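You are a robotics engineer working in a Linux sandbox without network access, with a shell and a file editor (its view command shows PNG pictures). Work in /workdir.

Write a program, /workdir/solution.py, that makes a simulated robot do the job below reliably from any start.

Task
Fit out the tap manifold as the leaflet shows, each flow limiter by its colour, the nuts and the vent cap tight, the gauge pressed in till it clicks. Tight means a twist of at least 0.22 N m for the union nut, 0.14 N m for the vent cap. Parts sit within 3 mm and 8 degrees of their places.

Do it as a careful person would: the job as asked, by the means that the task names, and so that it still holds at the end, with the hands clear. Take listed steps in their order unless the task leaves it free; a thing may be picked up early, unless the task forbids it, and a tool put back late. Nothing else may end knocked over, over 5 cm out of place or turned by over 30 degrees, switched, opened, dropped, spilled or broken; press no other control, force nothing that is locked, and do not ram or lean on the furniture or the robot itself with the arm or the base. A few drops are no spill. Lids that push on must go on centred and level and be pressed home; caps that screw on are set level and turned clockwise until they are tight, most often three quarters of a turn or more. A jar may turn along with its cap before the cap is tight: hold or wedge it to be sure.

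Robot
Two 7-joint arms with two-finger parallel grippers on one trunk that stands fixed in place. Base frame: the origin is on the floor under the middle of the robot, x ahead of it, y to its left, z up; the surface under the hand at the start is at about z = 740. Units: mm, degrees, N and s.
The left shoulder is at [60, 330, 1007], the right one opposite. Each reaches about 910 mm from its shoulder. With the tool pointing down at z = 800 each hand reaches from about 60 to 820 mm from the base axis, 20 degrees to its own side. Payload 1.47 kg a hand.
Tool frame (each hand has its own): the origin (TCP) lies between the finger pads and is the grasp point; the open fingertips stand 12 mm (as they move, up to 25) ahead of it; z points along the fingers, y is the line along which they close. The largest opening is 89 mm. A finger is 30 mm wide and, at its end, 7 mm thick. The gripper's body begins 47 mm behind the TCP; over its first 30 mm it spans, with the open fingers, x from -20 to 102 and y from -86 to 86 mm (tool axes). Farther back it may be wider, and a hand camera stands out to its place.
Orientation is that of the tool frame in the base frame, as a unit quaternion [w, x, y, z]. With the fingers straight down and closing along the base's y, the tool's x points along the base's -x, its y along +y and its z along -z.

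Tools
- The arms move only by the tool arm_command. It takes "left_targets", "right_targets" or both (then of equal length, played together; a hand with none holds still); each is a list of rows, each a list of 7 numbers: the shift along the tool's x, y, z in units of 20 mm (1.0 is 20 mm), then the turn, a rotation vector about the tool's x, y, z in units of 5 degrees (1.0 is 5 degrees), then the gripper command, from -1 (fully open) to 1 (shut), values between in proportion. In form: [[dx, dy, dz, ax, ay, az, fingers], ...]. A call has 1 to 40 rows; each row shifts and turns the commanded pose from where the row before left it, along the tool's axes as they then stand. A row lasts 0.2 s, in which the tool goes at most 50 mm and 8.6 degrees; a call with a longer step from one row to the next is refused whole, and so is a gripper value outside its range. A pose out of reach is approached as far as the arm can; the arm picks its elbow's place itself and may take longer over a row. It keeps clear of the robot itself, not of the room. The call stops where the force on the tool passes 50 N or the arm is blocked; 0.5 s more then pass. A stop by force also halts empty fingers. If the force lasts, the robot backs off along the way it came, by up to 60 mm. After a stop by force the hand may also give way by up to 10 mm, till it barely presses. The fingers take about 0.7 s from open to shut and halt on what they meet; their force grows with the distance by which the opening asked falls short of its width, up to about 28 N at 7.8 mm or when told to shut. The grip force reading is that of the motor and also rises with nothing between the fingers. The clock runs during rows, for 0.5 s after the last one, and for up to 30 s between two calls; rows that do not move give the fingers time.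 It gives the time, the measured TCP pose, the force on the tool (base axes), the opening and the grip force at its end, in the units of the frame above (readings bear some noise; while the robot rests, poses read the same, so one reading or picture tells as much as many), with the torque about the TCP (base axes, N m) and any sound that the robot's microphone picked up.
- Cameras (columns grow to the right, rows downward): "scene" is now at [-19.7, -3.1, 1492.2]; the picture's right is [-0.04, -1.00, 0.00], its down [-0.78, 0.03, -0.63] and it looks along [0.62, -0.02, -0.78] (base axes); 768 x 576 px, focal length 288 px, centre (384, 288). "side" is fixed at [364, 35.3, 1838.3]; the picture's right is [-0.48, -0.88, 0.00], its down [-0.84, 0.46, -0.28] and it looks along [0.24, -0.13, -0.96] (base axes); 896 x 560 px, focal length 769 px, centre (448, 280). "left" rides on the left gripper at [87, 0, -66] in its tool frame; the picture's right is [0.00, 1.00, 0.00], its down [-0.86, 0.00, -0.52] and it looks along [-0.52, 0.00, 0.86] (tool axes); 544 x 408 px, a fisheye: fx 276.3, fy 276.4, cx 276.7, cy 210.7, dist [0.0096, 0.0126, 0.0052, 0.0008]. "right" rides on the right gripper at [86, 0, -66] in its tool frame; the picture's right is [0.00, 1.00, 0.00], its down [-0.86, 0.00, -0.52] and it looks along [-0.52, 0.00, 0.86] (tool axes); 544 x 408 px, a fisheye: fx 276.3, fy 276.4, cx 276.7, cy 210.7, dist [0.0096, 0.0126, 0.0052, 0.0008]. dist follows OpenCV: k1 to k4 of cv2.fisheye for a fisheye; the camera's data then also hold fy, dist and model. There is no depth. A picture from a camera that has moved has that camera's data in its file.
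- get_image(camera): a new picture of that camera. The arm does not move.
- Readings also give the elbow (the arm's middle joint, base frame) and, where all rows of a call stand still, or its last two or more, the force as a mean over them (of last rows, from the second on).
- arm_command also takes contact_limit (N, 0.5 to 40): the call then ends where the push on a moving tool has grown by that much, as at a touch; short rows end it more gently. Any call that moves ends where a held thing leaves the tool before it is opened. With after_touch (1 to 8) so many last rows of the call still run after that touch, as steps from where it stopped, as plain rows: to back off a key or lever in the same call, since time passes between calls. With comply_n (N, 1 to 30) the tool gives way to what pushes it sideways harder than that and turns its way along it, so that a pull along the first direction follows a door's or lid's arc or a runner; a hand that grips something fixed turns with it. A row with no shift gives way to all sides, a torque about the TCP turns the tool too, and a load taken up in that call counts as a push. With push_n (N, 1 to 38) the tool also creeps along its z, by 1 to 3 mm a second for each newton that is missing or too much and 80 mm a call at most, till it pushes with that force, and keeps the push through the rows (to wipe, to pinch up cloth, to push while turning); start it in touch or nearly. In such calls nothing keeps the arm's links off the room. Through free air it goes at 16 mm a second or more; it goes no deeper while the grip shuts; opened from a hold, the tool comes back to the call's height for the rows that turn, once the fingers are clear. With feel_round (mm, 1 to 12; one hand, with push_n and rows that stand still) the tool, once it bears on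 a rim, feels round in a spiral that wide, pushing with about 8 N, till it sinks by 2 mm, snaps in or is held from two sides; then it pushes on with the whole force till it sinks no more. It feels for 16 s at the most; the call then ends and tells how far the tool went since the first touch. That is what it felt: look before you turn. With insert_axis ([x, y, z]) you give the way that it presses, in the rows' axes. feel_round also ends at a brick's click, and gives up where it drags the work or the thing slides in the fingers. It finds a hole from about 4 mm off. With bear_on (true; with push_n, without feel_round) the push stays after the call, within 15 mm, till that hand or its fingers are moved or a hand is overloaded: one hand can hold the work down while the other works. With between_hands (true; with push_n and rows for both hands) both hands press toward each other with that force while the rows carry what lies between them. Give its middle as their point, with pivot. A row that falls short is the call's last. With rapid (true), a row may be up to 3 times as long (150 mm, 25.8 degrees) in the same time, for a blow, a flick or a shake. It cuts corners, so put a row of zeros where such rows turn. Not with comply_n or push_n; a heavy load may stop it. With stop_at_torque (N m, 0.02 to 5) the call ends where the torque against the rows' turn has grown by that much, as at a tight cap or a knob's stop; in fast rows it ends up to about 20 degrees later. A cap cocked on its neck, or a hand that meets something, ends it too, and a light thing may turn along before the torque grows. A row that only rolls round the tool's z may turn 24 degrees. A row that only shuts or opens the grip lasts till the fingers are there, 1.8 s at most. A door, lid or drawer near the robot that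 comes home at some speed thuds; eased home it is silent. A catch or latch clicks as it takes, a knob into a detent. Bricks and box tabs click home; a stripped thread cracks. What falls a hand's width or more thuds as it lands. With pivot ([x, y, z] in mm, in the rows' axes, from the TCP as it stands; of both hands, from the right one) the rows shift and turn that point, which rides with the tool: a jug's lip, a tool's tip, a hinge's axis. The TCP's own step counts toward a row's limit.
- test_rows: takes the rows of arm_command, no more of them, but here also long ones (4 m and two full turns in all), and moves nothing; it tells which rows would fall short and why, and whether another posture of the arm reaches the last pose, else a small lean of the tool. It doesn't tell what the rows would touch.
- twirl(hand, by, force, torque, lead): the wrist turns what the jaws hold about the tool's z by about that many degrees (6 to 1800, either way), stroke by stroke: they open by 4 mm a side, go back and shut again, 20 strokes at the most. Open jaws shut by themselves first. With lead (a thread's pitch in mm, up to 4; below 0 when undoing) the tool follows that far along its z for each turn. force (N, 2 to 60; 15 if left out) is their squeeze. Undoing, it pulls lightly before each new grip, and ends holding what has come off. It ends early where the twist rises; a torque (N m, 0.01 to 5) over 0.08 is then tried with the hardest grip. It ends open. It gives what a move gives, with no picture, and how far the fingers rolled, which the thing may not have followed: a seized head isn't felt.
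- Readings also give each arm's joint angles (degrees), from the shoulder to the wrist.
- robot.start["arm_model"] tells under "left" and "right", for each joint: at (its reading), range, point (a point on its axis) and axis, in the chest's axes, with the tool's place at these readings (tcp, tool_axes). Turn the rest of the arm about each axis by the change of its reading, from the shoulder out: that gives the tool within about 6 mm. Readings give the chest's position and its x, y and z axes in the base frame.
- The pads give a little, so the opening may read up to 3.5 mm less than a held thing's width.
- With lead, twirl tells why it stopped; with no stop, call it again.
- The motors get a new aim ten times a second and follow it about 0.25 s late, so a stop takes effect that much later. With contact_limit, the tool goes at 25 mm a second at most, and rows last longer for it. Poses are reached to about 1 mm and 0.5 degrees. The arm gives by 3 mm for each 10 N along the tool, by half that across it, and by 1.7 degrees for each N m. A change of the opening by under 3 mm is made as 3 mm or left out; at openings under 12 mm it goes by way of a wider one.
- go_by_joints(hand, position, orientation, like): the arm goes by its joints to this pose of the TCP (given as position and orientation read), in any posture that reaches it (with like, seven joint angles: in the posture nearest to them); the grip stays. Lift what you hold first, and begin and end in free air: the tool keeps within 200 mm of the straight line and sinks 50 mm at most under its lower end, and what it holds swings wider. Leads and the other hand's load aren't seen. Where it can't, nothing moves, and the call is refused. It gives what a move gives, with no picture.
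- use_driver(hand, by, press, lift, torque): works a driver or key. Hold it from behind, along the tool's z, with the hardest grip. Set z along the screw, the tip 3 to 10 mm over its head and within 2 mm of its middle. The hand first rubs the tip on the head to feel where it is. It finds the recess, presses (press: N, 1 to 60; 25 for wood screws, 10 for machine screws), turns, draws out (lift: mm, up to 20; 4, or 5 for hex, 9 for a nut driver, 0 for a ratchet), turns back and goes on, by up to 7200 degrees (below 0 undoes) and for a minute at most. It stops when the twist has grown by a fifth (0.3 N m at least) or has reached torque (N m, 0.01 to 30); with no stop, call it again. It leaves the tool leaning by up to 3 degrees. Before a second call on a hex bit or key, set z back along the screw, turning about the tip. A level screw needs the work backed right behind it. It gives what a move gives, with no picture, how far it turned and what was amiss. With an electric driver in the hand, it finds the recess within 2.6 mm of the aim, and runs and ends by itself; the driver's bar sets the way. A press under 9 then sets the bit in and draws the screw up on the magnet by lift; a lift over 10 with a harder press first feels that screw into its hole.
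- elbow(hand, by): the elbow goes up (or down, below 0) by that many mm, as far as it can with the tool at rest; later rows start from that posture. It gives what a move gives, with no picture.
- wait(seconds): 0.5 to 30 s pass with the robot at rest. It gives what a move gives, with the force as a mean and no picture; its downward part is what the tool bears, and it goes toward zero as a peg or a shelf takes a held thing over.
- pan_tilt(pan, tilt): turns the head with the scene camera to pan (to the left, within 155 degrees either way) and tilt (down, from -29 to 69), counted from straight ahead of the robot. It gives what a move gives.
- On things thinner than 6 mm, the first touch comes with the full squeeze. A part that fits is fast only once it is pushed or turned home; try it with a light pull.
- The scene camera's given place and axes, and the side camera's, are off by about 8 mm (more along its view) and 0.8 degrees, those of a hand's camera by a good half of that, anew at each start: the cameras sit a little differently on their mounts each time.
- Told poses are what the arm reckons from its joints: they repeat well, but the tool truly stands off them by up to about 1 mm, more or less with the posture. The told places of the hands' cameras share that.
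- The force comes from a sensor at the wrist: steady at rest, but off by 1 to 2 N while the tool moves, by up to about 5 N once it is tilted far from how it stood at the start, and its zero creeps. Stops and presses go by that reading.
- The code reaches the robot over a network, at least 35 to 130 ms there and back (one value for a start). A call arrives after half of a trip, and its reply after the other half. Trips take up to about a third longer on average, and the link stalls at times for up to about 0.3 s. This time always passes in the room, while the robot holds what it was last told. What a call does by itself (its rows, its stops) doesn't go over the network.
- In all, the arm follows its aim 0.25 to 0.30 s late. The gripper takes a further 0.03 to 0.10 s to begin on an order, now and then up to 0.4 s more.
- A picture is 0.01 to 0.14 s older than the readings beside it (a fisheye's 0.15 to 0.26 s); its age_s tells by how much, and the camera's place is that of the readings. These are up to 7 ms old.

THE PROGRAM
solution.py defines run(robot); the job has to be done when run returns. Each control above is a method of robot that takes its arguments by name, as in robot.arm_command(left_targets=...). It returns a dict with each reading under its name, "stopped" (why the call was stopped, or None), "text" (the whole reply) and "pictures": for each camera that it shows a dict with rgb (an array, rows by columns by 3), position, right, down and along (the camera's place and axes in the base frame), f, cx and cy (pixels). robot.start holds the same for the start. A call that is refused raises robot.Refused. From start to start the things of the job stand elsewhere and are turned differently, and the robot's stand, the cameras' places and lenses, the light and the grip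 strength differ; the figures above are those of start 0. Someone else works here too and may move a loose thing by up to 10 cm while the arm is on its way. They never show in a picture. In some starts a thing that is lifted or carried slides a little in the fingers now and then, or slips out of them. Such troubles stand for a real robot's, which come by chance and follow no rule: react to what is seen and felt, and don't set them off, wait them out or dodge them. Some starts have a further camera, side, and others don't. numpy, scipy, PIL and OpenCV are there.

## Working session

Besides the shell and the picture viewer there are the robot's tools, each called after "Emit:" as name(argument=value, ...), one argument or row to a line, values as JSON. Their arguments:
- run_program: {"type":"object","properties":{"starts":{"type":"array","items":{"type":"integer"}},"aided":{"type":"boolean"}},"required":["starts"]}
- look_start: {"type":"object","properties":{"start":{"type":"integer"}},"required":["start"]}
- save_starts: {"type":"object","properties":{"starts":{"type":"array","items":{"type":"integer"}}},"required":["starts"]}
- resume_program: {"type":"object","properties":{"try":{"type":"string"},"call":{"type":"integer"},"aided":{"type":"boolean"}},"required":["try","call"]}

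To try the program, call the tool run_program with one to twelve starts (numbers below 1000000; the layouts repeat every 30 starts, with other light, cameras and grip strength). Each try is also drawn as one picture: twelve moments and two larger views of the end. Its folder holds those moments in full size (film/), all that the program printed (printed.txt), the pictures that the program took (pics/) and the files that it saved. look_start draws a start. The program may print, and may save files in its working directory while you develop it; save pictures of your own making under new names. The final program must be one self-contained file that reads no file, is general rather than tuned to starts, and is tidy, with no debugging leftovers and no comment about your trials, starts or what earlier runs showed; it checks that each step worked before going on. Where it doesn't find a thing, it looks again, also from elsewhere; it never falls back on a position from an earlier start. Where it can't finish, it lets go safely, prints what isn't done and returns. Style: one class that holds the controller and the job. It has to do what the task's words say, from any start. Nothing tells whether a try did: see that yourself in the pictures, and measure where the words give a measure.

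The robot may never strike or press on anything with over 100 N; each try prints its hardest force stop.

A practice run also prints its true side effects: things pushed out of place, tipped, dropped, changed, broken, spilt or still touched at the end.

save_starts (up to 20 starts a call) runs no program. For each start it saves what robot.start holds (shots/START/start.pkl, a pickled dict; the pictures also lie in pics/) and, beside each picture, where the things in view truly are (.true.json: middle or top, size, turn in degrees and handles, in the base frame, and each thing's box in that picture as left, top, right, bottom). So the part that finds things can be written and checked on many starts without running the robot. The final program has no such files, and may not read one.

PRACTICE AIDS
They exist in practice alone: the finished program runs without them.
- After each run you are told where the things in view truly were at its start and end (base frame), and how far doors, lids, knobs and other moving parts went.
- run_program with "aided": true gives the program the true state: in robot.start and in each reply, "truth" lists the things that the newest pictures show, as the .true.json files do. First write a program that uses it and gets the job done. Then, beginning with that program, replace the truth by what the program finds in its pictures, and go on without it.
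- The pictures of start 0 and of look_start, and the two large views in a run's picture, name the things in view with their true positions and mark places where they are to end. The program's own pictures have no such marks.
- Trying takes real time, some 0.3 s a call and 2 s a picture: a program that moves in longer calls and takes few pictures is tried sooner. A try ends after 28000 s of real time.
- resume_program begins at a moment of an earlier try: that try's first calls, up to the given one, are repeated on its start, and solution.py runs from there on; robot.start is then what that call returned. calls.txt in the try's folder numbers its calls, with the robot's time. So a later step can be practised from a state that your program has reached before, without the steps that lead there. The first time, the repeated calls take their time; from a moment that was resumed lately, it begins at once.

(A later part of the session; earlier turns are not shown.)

Emit:
run_program(
  starts=[128,129,130,132,133,134,165,180],
  aided=false,
)

```text
start 128: the program ran to its end; ended at 1324 s after 836 calls; force stops 0; side effects: none; picture: runs/060_start128/film.png
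truly, at the start (base frame, mm): mesh strainer middle [473.0, 140.0, 750.0], turned -143.0 degrees; green flow limiter middle [464.0, -78.0, 748.0], turned -128.0 degrees; hose tail middle [590.0, 181.0, 760.0], turned -89.0 degrees; mesh strainer middle [762.0, 29.0, 750.0], turned -77.0 degrees; orange flow limiter middle [635.0, -374.0, 748.0], turned 157.0 degrees; hose tail middle [539.0, 281.0, 760.0], turned 72.0 degrees; mesh strainer middle [420.0, 248.0, 750.0], turned 158.0 degrees; blue flow limiter middle [506.0, -127.0, 748.0], turned 147.0 degrees; hose tail middle [581.0, 235.0, 760.0], turned 80.0 degrees; mesh strainer middle [598.0, 46.0, 750.0], turned 42.0 degrees; green flow limiter middle [496.0, -172.0, 748.0], turned 165.0 degrees; hose tail middle [522.0, 62.0, 760.0], turned 82.0 degrees; union nut middle [556.0, -49.0, 752.0], turned 104.0 degrees; union nut middle [562.0, -136.0, 752.0], turned -94.0 degrees; union nut middle [608.0, -247.0, 752.0], turned 0.0 degrees; union nut middle [622.0, -308.0, 752.0], turned 18.0 degrees
truly, at the end (base frame, mm): mesh strainer middle [686.0, 43.0, 801.0], turned -160.0 degrees; green flow limiter middle [686.0, 109.0, 819.0], turned -101.0 degrees; hose tail middle [686.0, -24.0, 838.0], turned -107.0 degrees; mesh strainer middle [686.0, -89.0, 801.0], turned -111.0 degrees; orange flow limiter middle [686.0, 43.0, 819.0], turned -167.0 degrees; hose tail middle [685.0, 109.0, 838.0], turned 59.0 degrees; mesh strainer middle [686.0, 109.0, 801.0], turned 163.0 degrees; blue flow limiter middle [686.0, -23.0, 819.0], turned 147.0 degrees; hose tail middle [686.0, 43.0, 838.0], turned 66.0 degrees; mesh strainer middle [686.0, -23.0, 801.0], turned 19.0 degrees; green flow limiter middle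 [686.0, -89.0, 819.0], turned 168.0 degrees; hose tail middle [686.0, -89.0, 838.0], turned 62.0 degrees; union nut middle [686.0, 109.0, 821.0], turned 113.0 degrees; union nut middle [686.0, 43.0, 821.0], turned -86.0 degrees; union nut middle [686.0, -23.0, 821.0], turned 15.0 degrees; union nut middle [686.0, -89.0, 821.0], turned 12.0 degrees
The manifold is fitted out.

start 129: the program ran to its end; ended at 1397 s after 922 calls; force stops 0; side effects: none; picture: runs/060_start129/film.png
truly, at the start (base frame, mm): mesh strainer middle [596.0, 172.0, 750.0], turned 48.0 degrees; green flow limiter middle [505.0, 49.0, 748.0], turned -109.0 degrees; hose tail middle [578.0, 389.0, 760.0], turned -163.0 degrees; mesh strainer middle [511.0, 417.0, 750.0], turned 41.0 degrees; orange flow limiter middle [487.0, -252.0, 748.0], turned 60.0 degrees; hose tail middle [794.0, 56.0, 760.0], turned -154.0 degrees; mesh strainer middle [628.0, -16.0, 750.0], turned -112.0 degrees; blue flow limiter middle [521.0, -165.0, 748.0], turned -59.0 degrees; hose tail middle [484.0, -114.0, 760.0], turned 97.0 degrees; mesh strainer middle [553.0, 94.0, 750.0], turned -151.0 degrees; green flow limiter middle [477.0, -207.0, 748.0], turned -108.0 degrees; hose tail middle [819.0, 318.0, 760.0], turned 85.0 degrees; union nut middle [576.0, -99.0, 752.0], turned -88.0 degrees; union nut middle [574.0, -182.0, 752.0], turned -30.0 degrees; union nut middle [594.0, -243.0, 752.0], turned -152.0 degrees; union nut middle [691.0, -328.0, 752.0], turned 37.0 degrees
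truly, at the end (base frame, mm): mesh strainer middle [686.0, 43.0, 801.0], turned 52.0 degrees; green flow limiter middle [686.0, 110.0, 819.0], turned -97.0 degrees; hose tail middle [686.0, 110.0, 838.0], turned 171.0 degrees; mesh strainer middle [686.0, 109.0, 801.0], turned 16.0 degrees; orange flow limiter middle [686.0, 43.0, 819.0], turned 89.0 degrees; hose tail middle [685.0, -23.0, 838.0], turned -161.0 degrees; mesh strainer middle [686.0, -89.0, 801.0], turned -93.0 degrees; blue flow limiter middle [685.0, -23.0, 819.0], turned -39.0 degrees; hose tail middle [685.0, -89.0, 838.0], turned 92.0 degrees; mesh strainer middle [686.0, -22.0, 801.0], turned -163.0 degrees; green flow limiter middle [685.0, -89.0, 819.0], turned -104.0 degrees; hose tail middle [687.0, 43.0, 838.0], turned 72.0 degrees; union nut middle [686.0, 109.0, 821.0], turned -79.0 degrees; union nut middle [686.0, 43.0, 821.0], turned -22.0 degrees; union nut middle [686.0, -23.0, 821.0], turned -146.0 degrees; union nut middle [686.0, -89.0, 821.0], turned 45.0 degrees
Setback: the fingers did not get hold of the tail
The manifold is fitted out.

start 130: the program ran to its end; ended at 1293 s after 836 calls; force stops 0; side effects: none; picture: runs/060_start130/film.png
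truly, at the start (base frame, mm): mesh strainer middle [617.0, 130.0, 750.0], turned -20.0 degrees; green flow limiter middle [455.0, 44.0, 748.0], turned -138.0 degrees; hose tail middle [559.0, 364.0, 760.0], turned 169.0 degrees; mesh strainer middle [568.0, 250.0, 750.0], turned 30.0 degrees; orange flow limiter middle [624.0, -258.0, 748.0], turned -115.0 degrees; hose tail middle [790.0, 35.0, 760.0], turned -3.0 degrees; mesh strainer middle [631.0, 380.0, 750.0], turned 127.0 degrees; blue flow limiter middle [407.0, 25.0, 748.0], turned 103.0 degrees; hose tail middle [793.0, 210.0, 760.0], turned -166.0 degrees; mesh strainer middle [561.0, 126.0, 750.0], turned -123.0 degrees; green flow limiter middle [421.0, -169.0, 748.0], turned -154.0 degrees; hose tail middle [492.0, 259.0, 760.0], turned -94.0 degrees; union nut middle [539.0, 73.0, 752.0], turned -147.0 degrees; union nut middle [591.0, -55.0, 752.0], turned -56.0 degrees; union nut middle [583.0, -138.0, 752.0], turned 27.0 degrees; union nut middle [709.0, -268.0, 752.0], turned -177.0 degrees
truly, at the end (base frame, mm): mesh strainer middle [686.0, 77.0, 801.0], turned -18.0 degrees; green flow limiter middle [686.0, 209.0, 819.0], turned -113.0 degrees; hose tail middle [685.0, 209.0, 838.0], turned 156.0 degrees; mesh strainer middle [686.0, 143.0, 801.0], turned 17.0 degrees; orange flow limiter middle [685.0, 143.0, 819.0], turned -86.0 degrees; hose tail middle [686.0, 11.0, 838.0], turned -9.0 degrees; mesh strainer middle [686.0, 209.0, 801.0], turned 113.0 degrees; blue flow limiter middle [686.0, 77.0, 819.0], turned 123.0 degrees; hose tail middle [686.0, 77.0, 838.0], turned -178.0 degrees; mesh strainer middle [686.0, 11.0, 801.0], turned -132.0 degrees; green flow limiter middle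 [686.0, 11.0, 819.0], turned -125.0 degrees; hose tail middle [686.0, 143.0, 838.0], turned -100.0 degrees; union nut middle [686.0, 209.0, 821.0], turned -166.0 degrees; union nut middle [686.0, 143.0, 821.0], turned -48.0 degrees; union nut middle [686.0, 77.0, 821.0], turned 38.0 degrees; union nut middle [686.0, 11.0, 821.0], turned -166.0 degrees
The manifold is fitted out.

start 132: the program ran to its end; ended at 1829 s after 1150 calls; force stops 0; side effects: none; picture: runs/060_start132/film.png
truly, at the start (base frame, mm): mesh strainer middle [489.0, 210.0, 750.0], turned 98.0 degrees; green flow limiter middle [606.0, -53.0, 748.0], turned -115.0 degrees; hose tail middle [828.0, 175.0, 760.0], turned -131.0 degrees; mesh strainer middle [609.0, 375.0, 750.0], turned -120.0 degrees; orange flow limiter middle [502.0, -263.0, 748.0], turned -17.0 degrees; hose tail middle [500.0, 344.0, 760.0], turned 10.0 degrees; mesh strainer middle [679.0, 322.0, 750.0], turned 81.0 degrees; blue flow limiter middle [477.0, -7.0, 748.0], turned 24.0 degrees; hose tail middle [607.0, 27.0, 760.0], turned -8.0 degrees; mesh strainer middle [575.0, 285.0, 750.0], turned -19.0 degrees; green flow limiter middle [628.0, -243.0, 748.0], turned -71.0 degrees; hose tail middle [408.0, 131.0, 760.0], turned 74.0 degrees; union nut middle [557.0, 102.0, 752.0], turned 85.0 degrees; union nut middle [672.0, -62.0, 752.0], turned 83.0 degrees; union nut middle [639.0, -183.0, 752.0], turned -141.0 degrees; union nut middle [718.0, -260.0, 752.0], turned 72.0 degrees
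truly, at the end (base frame, mm): mesh strainer middle [736.0, -39.0, 801.0], turned 54.0 degrees; green flow limiter middle [736.0, 159.0, 819.0], turned -94.0 degrees; hose tail middle [736.0, 92.0, 838.0], turned -135.0 degrees; mesh strainer middle [736.0, 159.0, 801.0], turned -130.0 degrees; orange flow limiter middle [736.0, 93.0, 819.0], turned 65.0 degrees; hose tail middle [735.0, 159.0, 838.0], turned -7.0 degrees; mesh strainer middle [736.0, 93.0, 801.0], turned 54.0 degrees; blue flow limiter middle [736.0, 27.0, 819.0], turned 49.0 degrees; hose tail middle [735.0, -39.0, 838.0], turned -15.0 degrees; mesh strainer middle [736.0, 27.0, 801.0], turned -32.0 degrees; green flow limiter middle [736.0, -39.0, 819.0], turned -56.0 degrees; hose tail middle [736.0, 26.0, 838.0], turned 79.0 degrees; union nut middle [736.0, 159.0, 821.0], turned 46.0 degrees; union nut middle [736.0, 93.0, 821.0], turned 78.0 degrees; union nut middle [736.0, 27.0, 821.0], turned -168.0 degrees; union nut middle [736.0, -39.0, 821.0], turned 80.0 degrees
Setback: the orange slipped in the fingers
Setback: the nut is not as it was
The manifold is fitted out.

start 133: the program ran to its end; ended at 1416 s after 841 calls; force stops 0; side effects: none; picture: runs/060_start133/film.png
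truly, at the start (base frame, mm): mesh strainer middle [518.0, 123.0, 750.0], turned -151.0 degrees; green flow limiter middle [383.0, 18.0, 748.0], turned -16.0 degrees; hose tail middle [765.0, 289.0, 760.0], turned 123.0 degrees; mesh strainer middle [507.0, 398.0, 750.0], turned -10.0 degrees; orange flow limiter middle [462.0, -109.0, 748.0], turned 45.0 degrees; hose tail middle [410.0, 213.0, 760.0], turned -90.0 degrees; mesh strainer middle [577.0, -8.0, 750.0], turned -12.0 degrees; blue flow limiter middle [516.0, -140.0, 748.0], turned -80.0 degrees; hose tail middle [619.0, 83.0, 760.0], turned 72.0 degrees; mesh strainer middle [748.0, 129.0, 750.0], turned 1.0 degrees; green flow limiter middle [508.0, -248.0, 748.0], turned 65.0 degrees; hose tail middle [521.0, 333.0, 760.0], turned 36.0 degrees; union nut middle [596.0, -57.0, 752.0], turned 79.0 degrees; union nut middle [592.0, -128.0, 752.0], turned -99.0 degrees; union nut middle [695.0, -192.0, 752.0], turned -64.0 degrees; union nut middle [614.0, -285.0, 752.0], turned -96.0 degrees
truly, at the end (base frame, mm): mesh strainer middle [686.0, 27.0, 801.0], turned -164.0 degrees; hose tail middle [685.0, 93.0, 838.0], turned 108.0 degrees; mesh strainer middle [686.0, 159.0, 801.0], turned -28.0 degrees; orange flow limiter middle [685.0, 93.0, 819.0], turned -38.0 degrees; hose tail middle [686.0, 26.0, 838.0], turned -120.0 degrees; mesh strainer middle [686.0, -39.0, 801.0], turned -12.0 degrees; blue flow limiter middle [686.0, 27.0, 819.0], turned -73.0 degrees; hose tail middle [686.0, -39.0, 838.0], turned 50.0 degrees; mesh strainer middle [686.0, 93.0, 801.0], turned -11.0 degrees; green flow limiter middle [686.0, -39.0, 819.0], turned 83.0 degrees; hose tail middle [685.0, 159.0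, 838.0], turned 20.0 degrees; union nut middle [686.0, 159.0, 821.0], turned 85.0 degrees; union nut middle [686.0, 93.0, 821.0], turned -123.0 degrees; union nut middle [686.0, 27.0, 821.0], turned -64.0 degrees; union nut middle [686.0, -39.0, 821.0], turned -126.0 degrees; pressure gauge middle [686.0, 225.0, 813.0], turned 138.0 degrees
The manifold is fitted out.

start 134: the program ran to its end; ended at 1343 s after 837 calls; force stops 0; side effects: none; picture: runs/060_start134/film.png
truly, at the start (base frame, mm): mesh strainer middle [559.0, -83.0, 750.0], turned 110.0 degrees; green flow limiter middle [467.0, -230.0, 748.0], turned -160.0 degrees; hose tail middle [558.0, 156.0, 760.0], turned 95.0 degrees; mesh strainer middle [456.0, 100.0, 750.0], turned -93.0 degrees; orange flow limiter middle [415.0, -262.0, 748.0], turned 110.0 degrees; hose tail middle [557.0, -21.0, 760.0], turned 38.0 degrees; mesh strainer middle [784.0, 136.0, 750.0], turned -56.0 degrees; blue flow limiter middle [710.0, -362.0, 748.0], turned 171.0 degrees; hose tail middle [496.0, -128.0, 760.0], turned 30.0 degrees; mesh strainer middle [510.0, 253.0, 750.0], turned -100.0 degrees; green flow limiter middle [505.0, -283.0, 748.0], turned 54.0 degrees; hose tail middle [585.0, 93.0, 760.0], turned -116.0 degrees; union nut middle [602.0, -133.0, 752.0], turned 100.0 degrees; union nut middle [598.0, -215.0, 752.0], turned 70.0 degrees; union nut middle [540.0, -351.0, 752.0], turned -102.0 degrees; union nut middle [641.0, -419.0, 752.0], turned -53.0 degrees
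truly, at the end (base frame, mm): mesh strainer middle [686.0, -189.0, 801.0], turned 90.0 degrees; green flow limiter middle [686.0, 9.0, 819.0], turned -133.0 degrees; hose tail middle [685.0, 9.0, 838.0], turned 86.0 degrees; mesh strainer middle [686.0, -122.0, 801.0], turned -123.0 degrees; orange flow limiter middle [686.0, -57.0, 819.0], turned 137.0 degrees; hose tail middle [685.0, -123.0, 838.0], turned 19.0 degrees; mesh strainer middle [686.0, -57.0, 801.0], turned -38.0 degrees; blue flow limiter middle [686.0, -123.0, 819.0], turned -170.0 degrees; hose tail middle [686.0, -189.0, 838.0], turned 20.0 degrees; green flow limiter middle [686.0, -189.0, 819.0], turned 62.0 degrees; hose tail middle [685.0, -57.0, 838.0], turned -122.0 degrees; union nut middle [686.0, 9.0, 821.0], turned 43.0 degrees; union nut middle [686.0, -57.0, 821.0], turned 93.0 degrees; union nut middle [686.0, -123.0, 821.0], turned -130.0 degrees; union nut middle [686.0, -189.0, 821.0], turned -33.0 degrees; pressure gauge middle [686.0, 75.0, 813.0], turned -51.0 degrees
The manifold is fitted out.

start 165: the program ran to its end; ended at 2053 s after 1314 calls; force stops 0; side effects: none; picture: runs/060_start165/film.png
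truly, at the start (base frame, mm): mesh strainer middle [558.0, 212.0, 750.0], turned 108.0 degrees; green flow limiter middle [425.0, -104.0, 748.0], turned 76.0 degrees; hose tail middle [595.0, 96.0, 760.0], turned -98.0 degrees; mesh strainer middle [595.0, 284.0, 750.0], turned -143.0 degrees; orange flow limiter middle [464.0, -293.0, 748.0], turned -176.0 degrees; hose tail middle [492.0, 102.0, 760.0], turned -177.0 degrees; mesh strainer middle [606.0, 185.0, 750.0], turned 141.0 degrees; blue flow limiter middle [563.0, -144.0, 748.0], turned -111.0 degrees; hose tail middle [426.0, -16.0, 760.0], turned 56.0 degrees; mesh strainer middle [588.0, 13.0, 750.0], turned -83.0 degrees; green flow limiter middle [659.0, -231.0, 748.0], turned -81.0 degrees; hose tail middle [485.0, 297.0, 760.0], turned 89.0 degrees; union nut middle [577.0, -80.0, 752.0], turned -80.0 degrees; union nut middle [513.0, -66.0, 752.0], turned 79.0 degrees; union nut middle [580.0, -259.0, 752.0], turned -178.0 degrees; union nut middle [655.0, -314.0, 752.0], turned -131.0 degrees
truly, at the end (base frame, mm): mesh strainer middle [686.0, 44.0, 801.0], turned 90.0 degrees; green flow limiter middle [685.0, 110.0, 819.0], turned 108.0 degrees; hose tail middle [686.0, -23.0, 838.0], turned -107.0 degrees; mesh strainer middle [686.0, 109.0, 801.0], turned -159.0 degrees; orange flow limiter middle [686.0, 44.0, 819.0], turned -151.0 degrees; hose tail middle [686.0, 43.0, 838.0], turned 73.0 degrees; mesh strainer middle [686.0, -23.0, 801.0], turned 126.0 degrees; blue flow limiter middle [686.0, -23.0, 819.0], turned -100.0 degrees; hose tail middle [686.0, -89.0, 838.0], turned 35.0 degrees; mesh strainer middle [686.0, -89.0, 801.0], turned -88.0 degrees; green flow limiter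 middle [686.0, -89.0, 819.0], turned -70.0 degrees; hose tail middle [685.0, 110.0, 838.0], turned 79.0 degrees; union nut middle [686.0, 43.0, 821.0], turned -72.0 degrees; union nut middle [686.0, 109.0, 821.0], turned 87.0 degrees; union nut middle [686.0, -23.0, 821.0], turned -164.0 degrees; union nut middle [686.0, -89.0, 821.0], turned -133.0 degrees
Setback: the orange slipped in the fingers
Setback: the orange slipped in the fingers
Setback: the tail slipped in the fingers
The manifold is fitted out.

start 180: the program ran to its end; ended at 1284 s after 833 calls; force stops 0; side effects: none; picture: runs/060_start180/film.png
truly, at the start (base frame, mm): mesh strainer middle [586.0, -69.0, 750.0], turned 119.0 degrees; green flow limiter middle [485.0, -173.0, 748.0], turned 85.0 degrees; hose tail middle [754.0, 160.0, 760.0], turned -25.0 degrees; mesh strainer middle [594.0, -207.0, 750.0], turned 133.0 degrees; orange flow limiter middle [432.0, -389.0, 748.0], turned 29.0 degrees; hose tail middle [432.0, 67.0, 760.0], turned 142.0 degrees; mesh strainer middle [767.0, 5.0, 750.0], turned -124.0 degrees; blue flow limiter middle [384.0, -225.0, 748.0], turned -61.0 degrees; hose tail middle [581.0, 284.0, 760.0], turned 44.0 degrees; mesh strainer middle [592.0, 29.0, 750.0], turned -68.0 degrees; green flow limiter middle [500.0, -375.0, 748.0], turned -174.0 degrees; hose tail middle [495.0, 56.0, 760.0], turned -52.0 degrees; union nut middle [586.0, -118.0, 752.0], turned -61.0 degrees; union nut middle [578.0, -252.0, 752.0], turned 178.0 degrees; union nut middle [585.0, -338.0, 752.0], turned 165.0 degrees; union nut middle [691.0, -440.0, 752.0], turned -161.0 degrees
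truly, at the end (base frame, mm): mesh strainer middle [686.0, -123.0, 801.0], turned 77.0 degrees; green flow limiter middle [686.0, 9.0, 819.0], turned 109.0 degrees; hose tail middle [685.0, -57.0, 838.0], turned -38.0 degrees; mesh strainer middle [686.0, -189.0, 801.0], turned 117.0 degrees; orange flow limiter middle [686.0, -57.0, 819.0], turned 56.0 degrees; hose tail middle [686.0, -123.0, 838.0], turned 117.0 degrees; mesh strainer middle [686.0, -57.0, 801.0], turned -135.0 degrees; blue flow limiter middle [686.0, -122.0, 819.0], turned -60.0 degrees; hose tail middle [686.0, 9.0, 838.0], turned 24.0 degrees; mesh strainer middle [686.0, 9.0, 801.0], turned -86.0 degrees; green flow limiter middle [686.0, -189.0, 819.0], turned -156.0 degrees; hose tail middle [685.0, -189.0, 838.0], turned -83.0 degrees; union nut middle [686.0, 9.0, 821.0], turned -66.0 degrees; union nut middle [686.0, -57.0, 821.0], turned 162.0 degrees; union nut middle [686.0, -123.0, 821.0], turned 178.0 degrees; union nut middle [686.0, -189.0, 821.0], turned -129.0 degrees
The manifold is fitted out.
```

```bash
cd /workdir && cmp solution.py tmp/final_E.py && echo same && python ends.py 060_start{128,129,130,132,133,134,165,180} && ls -la tmp/s.png && cat ends.py t34.py
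```

```text
same
-rw-r--r-- 1 agent agent 806297 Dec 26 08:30 tmp/s.png
import sys,cv2,glob,numpy as np
ims=[]
for r in sys.argv[1:]:
    im=cv2.imread(f'runs/{r}/film.png')[600:1000,0:640]
    m=(im[...,2]>200)&(im[...,0]>200)&(im[...,1]<80); ys,xs=np.nonzero(m)
    f=cv2.imread(sorted(glob.glob(f'runs/{r}/film/*.png'))[-1]); k=f.shape[0]/400
    c=cv2.getRectSubPix(f,(int(130*k),int(45*k)),(float(np.median(xs))*k,float(np.median(ys))*k)); c=cv2.resize(c,(520,180),interpolation=cv2.INTER_CUBIC); cv2.putText(c,r,(3,16),0,.6,(0,0,255),2); ims.append(c)
if len(ims)%2: ims.append(0*ims[0])
cv2.imwrite('tmp/s.png',np.vstack([np.hstack(ims[i:i+2]) for i in range(0,len(ims),2)]))
from pics import *
rows=[]
for a in sys.argv[1:]:
    run,x,*ys=a.split(','); j=P(run)
    for y in ys:
        pt=np.array([float(x),float(y),815.]); near=[i for i,(n,h,d) in enumerate(j.pics) if i>34 and j.apart(d['position'],pt)<55 and 930<d['position'][2]<1000]
        ims=[crop(j,j.view(i),pt,size=110) for i in near[:11]]; ims+=[0*ims[0]]*(11-len(ims)); rows.append(np.hstack(ims))
cv2.imwrite('tmp/s.png',np.vstack(rows)[...,::-1])
```

View /workdir/tmp/s.png

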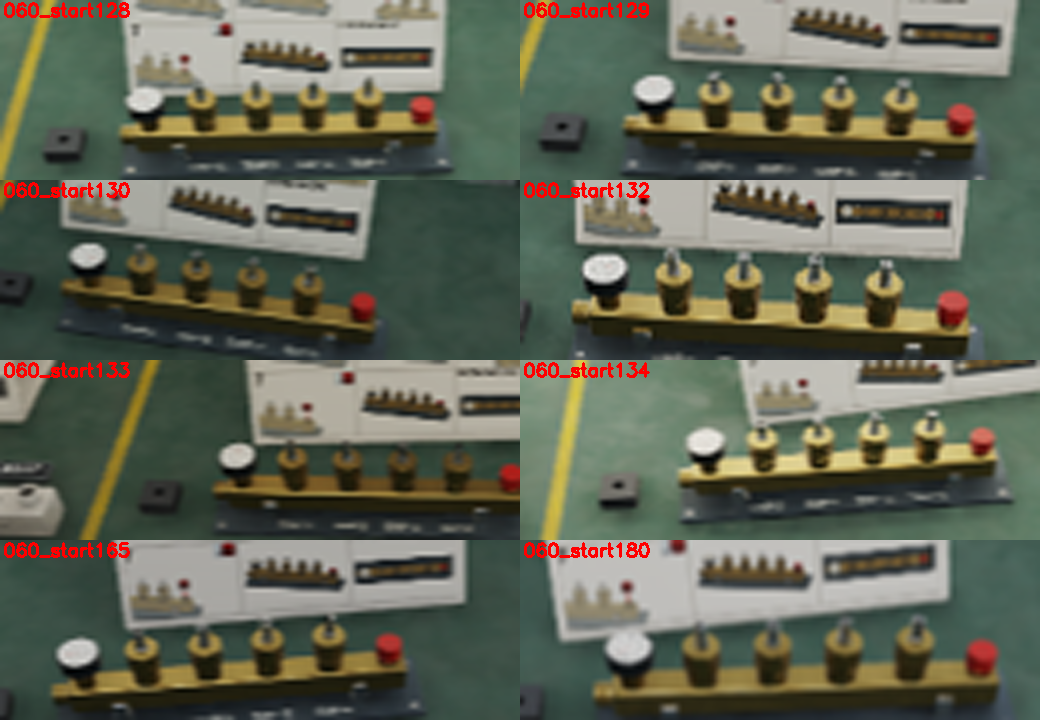

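```bash
cd /workdir && python t34.py 060_start133,686,159 060_start134,686,9 && ls -la tmp/s.png
```

```text
-rw-r--r-- 1 agent agent 317629 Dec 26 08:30 tmp/s.png
```

View /workdir/tmp/s.png

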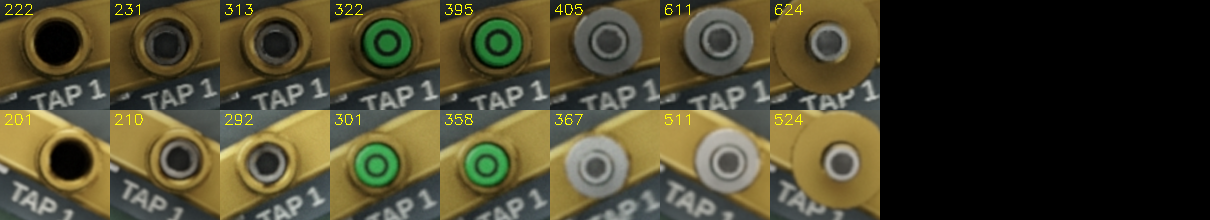

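Emit:
run_program(
  starts=[136,137,138,139,140,141,142,143],
)

```text
start 136: the program ran to its end; ended at 1907 s after 1286 calls; force stops 0; side effects: none; picture: runs/061_start136/film.png
truly, at the start (base frame, mm): mesh strainer middle [488.0, 173.0, 750.0], turned -73.0 degrees; green flow limiter middle [516.0, -164.0, 748.0], turned -77.0 degrees; hose tail middle [500.0, -27.0, 760.0], turned 117.0 degrees; mesh strainer middle [487.0, 24.0, 750.0], turned 172.0 degrees; orange flow limiter middle [422.0, -382.0, 748.0], turned -131.0 degrees; hose tail middle [600.0, 39.0, 760.0], turned 11.0 degrees; mesh strainer middle [568.0, 210.0, 750.0], turned 11.0 degrees; blue flow limiter middle [469.0, -187.0, 748.0], turned -52.0 degrees; hose tail middle [628.0, -101.0, 760.0], turned 47.0 degrees; mesh strainer middle [768.0, -28.0, 750.0], turned 126.0 degrees; green flow limiter middle [498.0, -343.0, 748.0], turned -168.0 degrees; hose tail middle [637.0, 244.0, 760.0], turned 32.0 degrees; union nut middle [574.0, -115.0, 752.0], turned -70.0 degrees; union nut middle [574.0, -224.0, 752.0], turned -88.0 degrees; union nut middle [512.0, -271.0, 752.0], turned -80.0 degrees; union nut middle [608.0, -409.0, 752.0], turned -15.0 degrees
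truly, at the end (base frame, mm): mesh strainer middle [686.0, -56.0, 801.0], turned -88.0 degrees; green flow limiter middle [686.0, 10.0, 819.0], turned -57.0 degrees; hose tail middle [685.0, -123.0, 838.0], turned 99.0 degrees; mesh strainer middle [686.0, -123.0, 801.0], turned 161.0 degrees; hose tail middle [685.0, -57.0, 838.0], turned 6.0 degrees; mesh strainer middle [686.0, 10.0, 801.0], turned -22.0 degrees; blue flow limiter middle [686.0, -123.0, 819.0], turned -54.0 degrees; hose tail middle [686.0, -189.0, 838.0], turned 38.0 degrees; mesh strainer middle [686.0, -189.0, 801.0], turned 143.0 degrees; green flow limiter middle [686.0, -189.0, 819.0], turned -154.0 degrees; hose tail middle [686.0, 10.0, 838.0], turned 11.0 degrees; union nut middle [686.0, 9.0, 821.0], turned -68.0 degrees; union nut middle [686.0, -57.0, 821.0], turned -90.0 degrees; union nut middle [686.0, -123.0, 821.0], turned -77.0 degrees; union nut middle [686.0, -189.0, 821.0], turned 4.0 degrees; pressure gauge middle [686.0, 75.0, 813.0], turned 32.0 degrees
Setback: the fingers did not get hold of the strainer
Setback: the strainer slipped in the fingers
Setback: the orange slipped in the fingers
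Setback: the nut slipped in the fingers
The manifold is fitted out.

start 137: the program ran to its end; ended at 1359 s after 831 calls; force stops 0; side effects: none; picture: runs/061_start137/film.png
truly, at the start (base frame, mm): mesh strainer middle [525.0, 170.0, 750.0], turned 96.0 degrees; green flow limiter middle [511.0, -75.0, 748.0], turned 29.0 degrees; hose tail middle [544.0, 253.0, 760.0], turned 48.0 degrees; mesh strainer middle [615.0, 289.0, 750.0], turned -105.0 degrees; orange flow limiter middle [474.0, -321.0, 748.0], turned 116.0 degrees; hose tail middle [556.0, -52.0, 760.0], turned 55.0 degrees; mesh strainer middle [590.0, 231.0, 750.0], turned -67.0 degrees; blue flow limiter middle [622.0, -311.0, 748.0], turned -45.0 degrees; hose tail middle [806.0, 148.0, 760.0], turned 135.0 degrees; mesh strainer middle [555.0, 137.0, 750.0], turned 81.0 degrees; green flow limiter middle [441.0, -189.0, 748.0], turned 87.0 degrees; hose tail middle [443.0, -73.0, 760.0], turned -170.0 degrees; union nut middle [571.0, -166.0, 752.0], turned -82.0 degrees; union nut middle [598.0, -223.0, 752.0], turned -86.0 degrees; union nut middle [551.0, -279.0, 752.0], turned 114.0 degrees; union nut middle [669.0, -371.0, 752.0], turned 18.0 degrees
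truly, at the end (base frame, mm): mesh strainer middle [686.0, -73.0, 801.0], turned 55.0 degrees; green flow limiter middle [686.0, 60.0, 819.0], turned 48.0 degrees; hose tail middle [686.0, 59.0, 838.0], turned 33.0 degrees; mesh strainer middle [686.0, 59.0, 801.0], turned -132.0 degrees; orange flow limiter middle [685.0, -7.0, 819.0], turned 142.0 degrees; hose tail middle [685.0, -73.0, 838.0], turned 51.0 degrees; mesh strainer middle [686.0, -7.0, 801.0], turned -89.0 degrees; blue flow limiter middle [686.0, -72.0, 819.0], turned -26.0 degrees; hose tail middle [686.0, -6.0, 838.0], turned 119.0 degrees; mesh strainer middle [686.0, -138.0, 801.0], turned 52.0 degrees; green flow limiter middle [686.0, -138.0, 819.0], turned 82.0 degrees; hose tail middle [685.0, -139.0, 838.0], turned 172.0 degrees; union nut middle [686.0, 59.0, 821.0], turned -72.0 degrees; union nut middle [686.0, -7.0, 821.0], turned -93.0 degrees; union nut middle [686.0, -73.0, 821.0], turned 118.0 degrees; union nut middle [686.0, -139.0, 821.0], turned 27.0 degrees
The manifold is fitted out.

start 138: the program ran to its end; ended at 1287 s after 825 calls; force stops 0; side effects: none; picture: runs/061_start138/film.png
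truly, at the start (base frame, mm): mesh strainer middle [598.0, 147.0, 750.0], turned -128.0 degrees; green flow limiter middle [529.0, -98.0, 748.0], turned -89.0 degrees; hose tail middle [505.0, 365.0, 760.0], turned -152.0 degrees; mesh strainer middle [422.0, 433.0, 750.0], turned 173.0 degrees; orange flow limiter middle [413.0, -186.0, 748.0], turned -64.0 degrees; hose tail middle [788.0, 267.0, 760.0], turned -63.0 degrees; mesh strainer middle [473.0, 118.0, 750.0], turned 97.0 degrees; blue flow limiter middle [521.0, 22.0, 748.0], turned 8.0 degrees; hose tail middle [529.0, 100.0, 760.0], turned -162.0 degrees; mesh strainer middle [631.0, 473.0, 750.0], turned 7.0 degrees; green flow limiter middle [550.0, -192.0, 748.0], turned -124.0 degrees; hose tail middle [824.0, 467.0, 760.0], turned 55.0 degrees; union nut middle [583.0, 13.0, 752.0], turned -70.0 degrees; union nut middle [589.0, -69.0, 752.0], turned 126.0 degrees; union nut middle [598.0, -168.0, 752.0], turned -115.0 degrees; union nut middle [591.0, -329.0, 752.0], turned -116.0 degrees
truly, at the end (base frame, mm): mesh strainer middle [686.0, 78.0, 801.0], turned -127.0 degrees; green flow limiter middle [685.0, 209.0, 819.0], turned -55.0 degrees; hose tail middle [686.0, 144.0, 838.0], turned -173.0 degrees; hose tail middle [685.0, 78.0, 838.0], turned -82.0 degrees; mesh strainer middle [686.0, 11.0, 801.0], turned 77.0 degrees; blue flow limiter middle [685.0, 78.0, 819.0], turned 20.0 degrees; hose tail middle [686.0, 11.0, 838.0], turned -155.0 degrees; mesh strainer middle [686.0, 209.0, 801.0], turned -50.0 degrees; green flow limiter middle [687.0, 11.0, 819.0], turned -115.0 degrees; hose tail middle [685.0, 209.0, 838.0], turned 34.0 degrees; union nut middle [686.0, 209.0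, 821.0], turned -58.0 degrees; union nut middle [686.0, 143.0, 821.0], turned 137.0 degrees; union nut middle [686.0, 77.0, 821.0], turned -131.0 degrees; union nut middle [686.0, 11.0, 821.0], turned -92.0 degrees; pressure gauge middle [686.0, 275.0, 813.0], turned 88.0 degrees; vent cap middle [686.0, -55.0, 807.0], turned 47.0 degrees
The manifold is fitted out.

start 139: the program ran to its end; ended at 1343 s after 848 calls; force stops 0; side effects: none; picture: runs/061_start139/film.png
truly, at the start (base frame, mm): mesh strainer middle [572.0, 109.0, 750.0], turned 42.0 degrees; green flow limiter middle [545.0, -186.0, 748.0], turned -1.0 degrees; hose tail middle [775.0, 402.0, 760.0], turned 68.0 degrees; mesh strainer middle [643.0, 391.0, 750.0], turned 62.0 degrees; orange flow limiter middle [580.0, -260.0, 748.0], turned -139.0 degrees; hose tail middle [451.0, 308.0, 760.0], turned 97.0 degrees; mesh strainer middle [510.0, 456.0, 750.0], turned 91.0 degrees; blue flow limiter middle [526.0, -22.0, 748.0], turned 122.0 degrees; hose tail middle [806.0, 70.0, 760.0], turned 124.0 degrees; mesh strainer middle [796.0, 196.0, 750.0], turned 55.0 degrees; green flow limiter middle [523.0, -101.0, 748.0], turned 80.0 degrees; hose tail middle [411.0, 78.0, 760.0], turned 165.0 degrees; union nut middle [471.0, 44.0, 752.0], turned 32.0 degrees; union nut middle [572.0, -16.0, 752.0], turned -95.0 degrees; union nut middle [728.0, -135.0, 752.0], turned -82.0 degrees; union nut middle [609.0, -202.0, 752.0], turned 101.0 degrees
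truly, at the end (base frame, mm): mesh strainer middle [686.0, 11.0, 801.0], turned 26.0 degrees; green flow limiter middle [686.0, 11.0, 819.0], turned 19.0 degrees; hose tail middle [687.0, 209.0, 838.0], turned 49.0 degrees; mesh strainer middle [686.0, 143.0, 801.0], turned 54.0 degrees; orange flow limiter middle [686.0, 143.0, 819.0], turned -110.0 degrees; hose tail middle [686.0, 143.0, 838.0], turned 84.0 degrees; mesh strainer middle [686.0, 210.0, 801.0], turned 54.0 degrees; blue flow limiter middle [686.0, 78.0, 819.0], turned 134.0 degrees; hose tail middle [685.0, 12.0, 838.0], turned 117.0 degrees; mesh strainer middle [686.0, 78.0, 801.0], turned 54.0 degrees; green flow limiter middle [686.0, 210.0, 819.0], turned 112.0 degrees; hose tail middle [685.0, 77.0, 838.0], turned 177.0 degrees; union nut middle [686.0, 209.0, 821.0], turned 49.0 degrees; union nut middle [686.0, 143.0, 821.0], turned -99.0 degrees; union nut middle [686.0, 77.0, 821.0], turned -98.0 degrees; union nut middle [686.0, 11.0, 821.0], turned 105.0 degrees
The manifold is fitted out.

start 140: the program ran to its end; ended at 1355 s after 824 calls; force stops 0; side effects: none; picture: runs/061_start140/film.png
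truly, at the start (base frame, mm): mesh strainer middle [820.0, 247.0, 750.0], turned -82.0 degrees; green flow limiter middle [485.0, -81.0, 748.0], turned 171.0 degrees; hose tail middle [532.0, 82.0, 760.0], turned 150.0 degrees; mesh strainer middle [473.0, 346.0, 750.0], turned -147.0 degrees; orange flow limiter middle [408.0, -276.0, 748.0], turned 34.0 degrees; hose tail middle [535.0, 271.0, 760.0], turned 67.0 degrees; mesh strainer middle [566.0, -45.0, 750.0], turned 43.0 degrees; blue flow limiter middle [384.0, -50.0, 748.0], turned 39.0 degrees; hose tail middle [564.0, 218.0, 760.0], turned -47.0 degrees; mesh strainer middle [791.0, 200.0, 750.0], turned -140.0 degrees; green flow limiter middle [496.0, -269.0, 748.0], turned 63.0 degrees; hose tail middle [589.0, 123.0, 760.0], turned -113.0 degrees; union nut middle [598.0, 11.0, 752.0], turned 27.0 degrees; union nut middle [529.0, 9.0, 752.0], turned 143.0 degrees; union nut middle [534.0, -123.0, 752.0], turned -121.0 degrees; union nut middle [585.0, -207.0, 752.0], turned 101.0 degrees
truly, at the end (base frame, mm): mesh strainer middle [686.0, 93.0, 801.0], turned -88.0 degrees; green flow limiter middle [686.0, 159.0, 819.0], turned -163.0 degrees; hose tail middle [685.0, -38.0, 838.0], turned 132.0 degrees; mesh strainer middle [686.0, 159.0, 801.0], turned -167.0 degrees; orange flow limiter middle [686.0, 94.0, 819.0], turned 75.0 degrees; hose tail middle [686.0, 159.0, 838.0], turned 62.0 degrees; mesh strainer middle [686.0, -38.0, 801.0], turned 30.0 degrees; blue flow limiter middle [686.0, 27.0, 819.0], turned 30.0 degrees; hose tail middle [685.0, 93.0, 838.0], turned -55.0 degrees; mesh strainer middle [686.0, 27.0, 801.0], turned -85.0 degrees; green flow limiter middle [686.0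, -38.0, 819.0], turned 87.0 degrees; hose tail middle [686.0, 27.0, 838.0], turned -125.0 degrees; union nut middle [686.0, 159.0, 821.0], turned 46.0 degrees; union nut middle [686.0, 93.0, 821.0], turned 147.0 degrees; union nut middle [686.0, 27.0, 821.0], turned -127.0 degrees; union nut middle [686.0, -39.0, 821.0], turned 101.0 degrees
The manifold is fitted out.

start 141: the program ran to its end; ended at 1686 s after 1068 calls; force stops 0; side effects: none; picture: runs/061_start141/film.png
truly, at the start (base frame, mm): mesh strainer middle [589.0, 343.0, 750.0], turned -153.0 degrees; green flow limiter middle [530.0, -142.0, 748.0], turned 21.0 degrees; hose tail middle [643.0, 217.0, 760.0], turned -171.0 degrees; mesh strainer middle [544.0, 300.0, 750.0], turned -107.0 degrees; orange flow limiter middle [684.0, -400.0, 748.0], turned -14.0 degrees; hose tail middle [485.0, 45.0, 760.0], turned 80.0 degrees; mesh strainer middle [797.0, 94.0, 750.0], turned 20.0 degrees; blue flow limiter middle [625.0, -216.0, 748.0], turned -174.0 degrees; hose tail middle [604.0, 58.0, 760.0], turned -63.0 degrees; mesh strainer middle [485.0, -11.0, 750.0], turned 30.0 degrees; green flow limiter middle [599.0, -395.0, 748.0], turned 76.0 degrees; hose tail middle [537.0, -187.0, 760.0], turned -108.0 degrees; union nut middle [597.0, -46.0, 752.0], turned 172.0 degrees; union nut middle [589.0, -154.0, 752.0], turned -27.0 degrees; union nut middle [605.0, -294.0, 752.0], turned -83.0 degrees; union nut middle [520.0, -401.0, 752.0], turned 89.0 degrees
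truly, at the end (base frame, mm): mesh strainer middle [736.0, 59.0, 801.0], turned -171.0 degrees; green flow limiter middle [736.0, 59.0, 819.0], turned 57.0 degrees; hose tail middle [736.0, 59.0, 838.0], turned 178.0 degrees; mesh strainer middle [736.0, -7.0, 801.0], turned -133.0 degrees; orange flow limiter middle [736.0, -7.0, 819.0], turned 16.0 degrees; hose tail middle [736.0, -74.0, 838.0], turned 56.0 degrees; mesh strainer middle [736.0, -73.0, 801.0], turned -20.0 degrees; blue flow limiter middle [736.0, -74.0, 819.0], turned -165.0 degrees; hose tail middle [735.0, -8.0, 838.0], turned -74.0 degrees; mesh strainer middle [736.0, -139.0, 801.0], turned 24.0 degrees; green flow limiter middle [736.0, -139.0, 819.0], turned 99.0 degrees; hose tail middle [736.0, -138.0, 838.0], turned -107.0 degrees; union nut middle [736.0, 59.0, 821.0], turned 173.0 degrees; union nut middle [736.0, -7.0, 821.0], turned -23.0 degrees; union nut middle [736.0, -73.0, 821.0], turned -97.0 degrees; union nut middle [736.0, -139.0, 821.0], turned 113.0 degrees
Setback: the gauge slipped in the fingers
The manifold is fitted out.

start 142: the program ran to its end; ended at 1365 s after 827 calls; force stops 0; side effects: none; picture: runs/061_start142/film.png
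truly, at the start (base frame, mm): mesh strainer middle [565.0, 284.0, 750.0], turned 102.0 degrees; green flow limiter middle [538.0, -26.0, 748.0], turned -59.0 degrees; hose tail middle [554.0, 130.0, 760.0], turned -158.0 degrees; mesh strainer middle [464.0, -55.0, 750.0], turned -78.0 degrees; orange flow limiter middle [460.0, -284.0, 748.0], turned 8.0 degrees; hose tail middle [474.0, -7.0, 760.0], turned -124.0 degrees; mesh strainer middle [539.0, 248.0, 750.0], turned -177.0 degrees; blue flow limiter middle [485.0, -198.0, 748.0], turned -116.0 degrees; hose tail middle [435.0, -238.0, 760.0], turned -30.0 degrees; mesh strainer middle [596.0, 84.0, 750.0], turned -63.0 degrees; green flow limiter middle [507.0, -367.0, 748.0], turned 134.0 degrees; hose tail middle [484.0, -97.0, 760.0], turned 6.0 degrees; union nut middle [557.0, -115.0, 752.0], turned 168.0 degrees; union nut middle [573.0, -221.0, 752.0], turned -25.0 degrees; union nut middle [573.0, -282.0, 752.0], turned -91.0 degrees; union nut middle [722.0, -451.0, 752.0], turned -129.0 degrees
truly, at the end (base frame, mm): mesh strainer middle [686.0, 9.0, 801.0], turned 77.0 degrees; green flow limiter middle [686.0, 9.0, 819.0], turned -49.0 degrees; hose tail middle [686.0, 10.0, 838.0], turned -163.0 degrees; mesh strainer middle [686.0, -188.0, 801.0], turned -90.0 degrees; orange flow limiter middle [686.0, -57.0, 819.0], turned 25.0 degrees; hose tail middle [685.0, -57.0, 838.0], turned -114.0 degrees; mesh strainer middle [686.0, -57.0, 801.0], turned 154.0 degrees; blue flow limiter middle [686.0, -123.0, 819.0], turned -117.0 degrees; hose tail middle [686.0, -188.0, 838.0], turned -32.0 degrees; mesh strainer middle [686.0, -122.0, 801.0], turned -92.0 degrees; green flow limiter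 middle [686.0, -188.0, 819.0], turned 154.0 degrees; hose tail middle [686.0, -123.0, 838.0], turned -13.0 degrees; union nut middle [686.0, 9.0, 821.0], turned 173.0 degrees; union nut middle [686.0, -57.0, 821.0], turned -27.0 degrees; union nut middle [686.0, -123.0, 821.0], turned -93.0 degrees; union nut middle [686.0, -189.0, 821.0], turned -117.0 degrees
The manifold is fitted out.

start 143: the program ran to its end; ended at 1445 s after 937 calls; force stops 0; side effects: none; picture: runs/061_start143/film.png
truly, at the start (base frame, mm): mesh strainer middle [467.0, -122.0, 750.0], turned -175.0 degrees; green flow limiter middle [408.0, -131.0, 748.0], turned 52.0 degrees; hose tail middle [598.0, 57.0, 760.0], turned -3.0 degrees; mesh strainer middle [608.0, -39.0, 750.0], turned -33.0 degrees; orange flow limiter middle [651.0, -454.0, 748.0], turned 146.0 degrees; hose tail middle [424.0, 91.0, 760.0], turned -20.0 degrees; mesh strainer middle [406.0, 287.0, 750.0], turned -105.0 degrees; blue flow limiter middle [455.0, -203.0, 748.0], turned -83.0 degrees; hose tail middle [554.0, 324.0, 760.0], turned -11.0 degrees; mesh strainer middle [546.0, -73.0, 750.0], turned 119.0 degrees; green flow limiter middle [396.0, -238.0, 748.0], turned 5.0 degrees; hose tail middle [415.0, 183.0, 760.0], turned 23.0 degrees; union nut middle [552.0, -134.0, 752.0], turned 61.0 degrees; union nut middle [575.0, -249.0, 752.0], turned -96.0 degrees; union nut middle [592.0, -330.0, 752.0], turned -7.0 degrees; union nut middle [746.0, -383.0, 752.0], turned 53.0 degrees
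truly, at the end (base frame, mm): mesh strainer middle [686.0, -139.0, 801.0], turned -149.0 degrees; green flow limiter middle [686.0, 59.0, 819.0], turned 81.0 degrees; hose tail middle [686.0, -138.0, 838.0], turned -22.0 degrees; mesh strainer middle [686.0, -7.0, 801.0], turned -29.0 degrees; orange flow limiter middle [686.0, -7.0, 819.0], turned -178.0 degrees; hose tail middle [685.0, -73.0, 838.0], turned -48.0 degrees; mesh strainer middle [686.0, 59.0, 801.0], turned -126.0 degrees; blue flow limiter middle [685.0, -73.0, 819.0], turned -78.0 degrees; hose tail middle [686.0, 58.0, 838.0], turned -31.0 degrees; mesh strainer middle [685.0, -73.0, 801.0], turned 123.0 degrees; green flow limiter middle [686.0, -138.0, 819.0], turned 7.0 degrees; hose tail middle [686.0, -7.0, 838.0], turned -6.0 degrees; union nut middle [686.0, 59.0, 821.0], turned 75.0 degrees; union nut middle [686.0, -7.0, 821.0], turned -92.0 degrees; union nut middle [686.0, -73.0, 821.0], turned 11.0 degrees; union nut middle [686.0, -139.0, 821.0], turned 64.0 degrees
Setback: the strainer is not as it was
The manifold is fitted out.
```

```bash
cd /workdir && python ends.py 061_start{136,137,138,139,140,141,142,143} && cp tmp/s.png tmp/e61.png && python t34.py 061_start136,686,-57 061_start138,686,143 && cp tmp/s.png tmp/h61.png
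```

```text
(no output)
```

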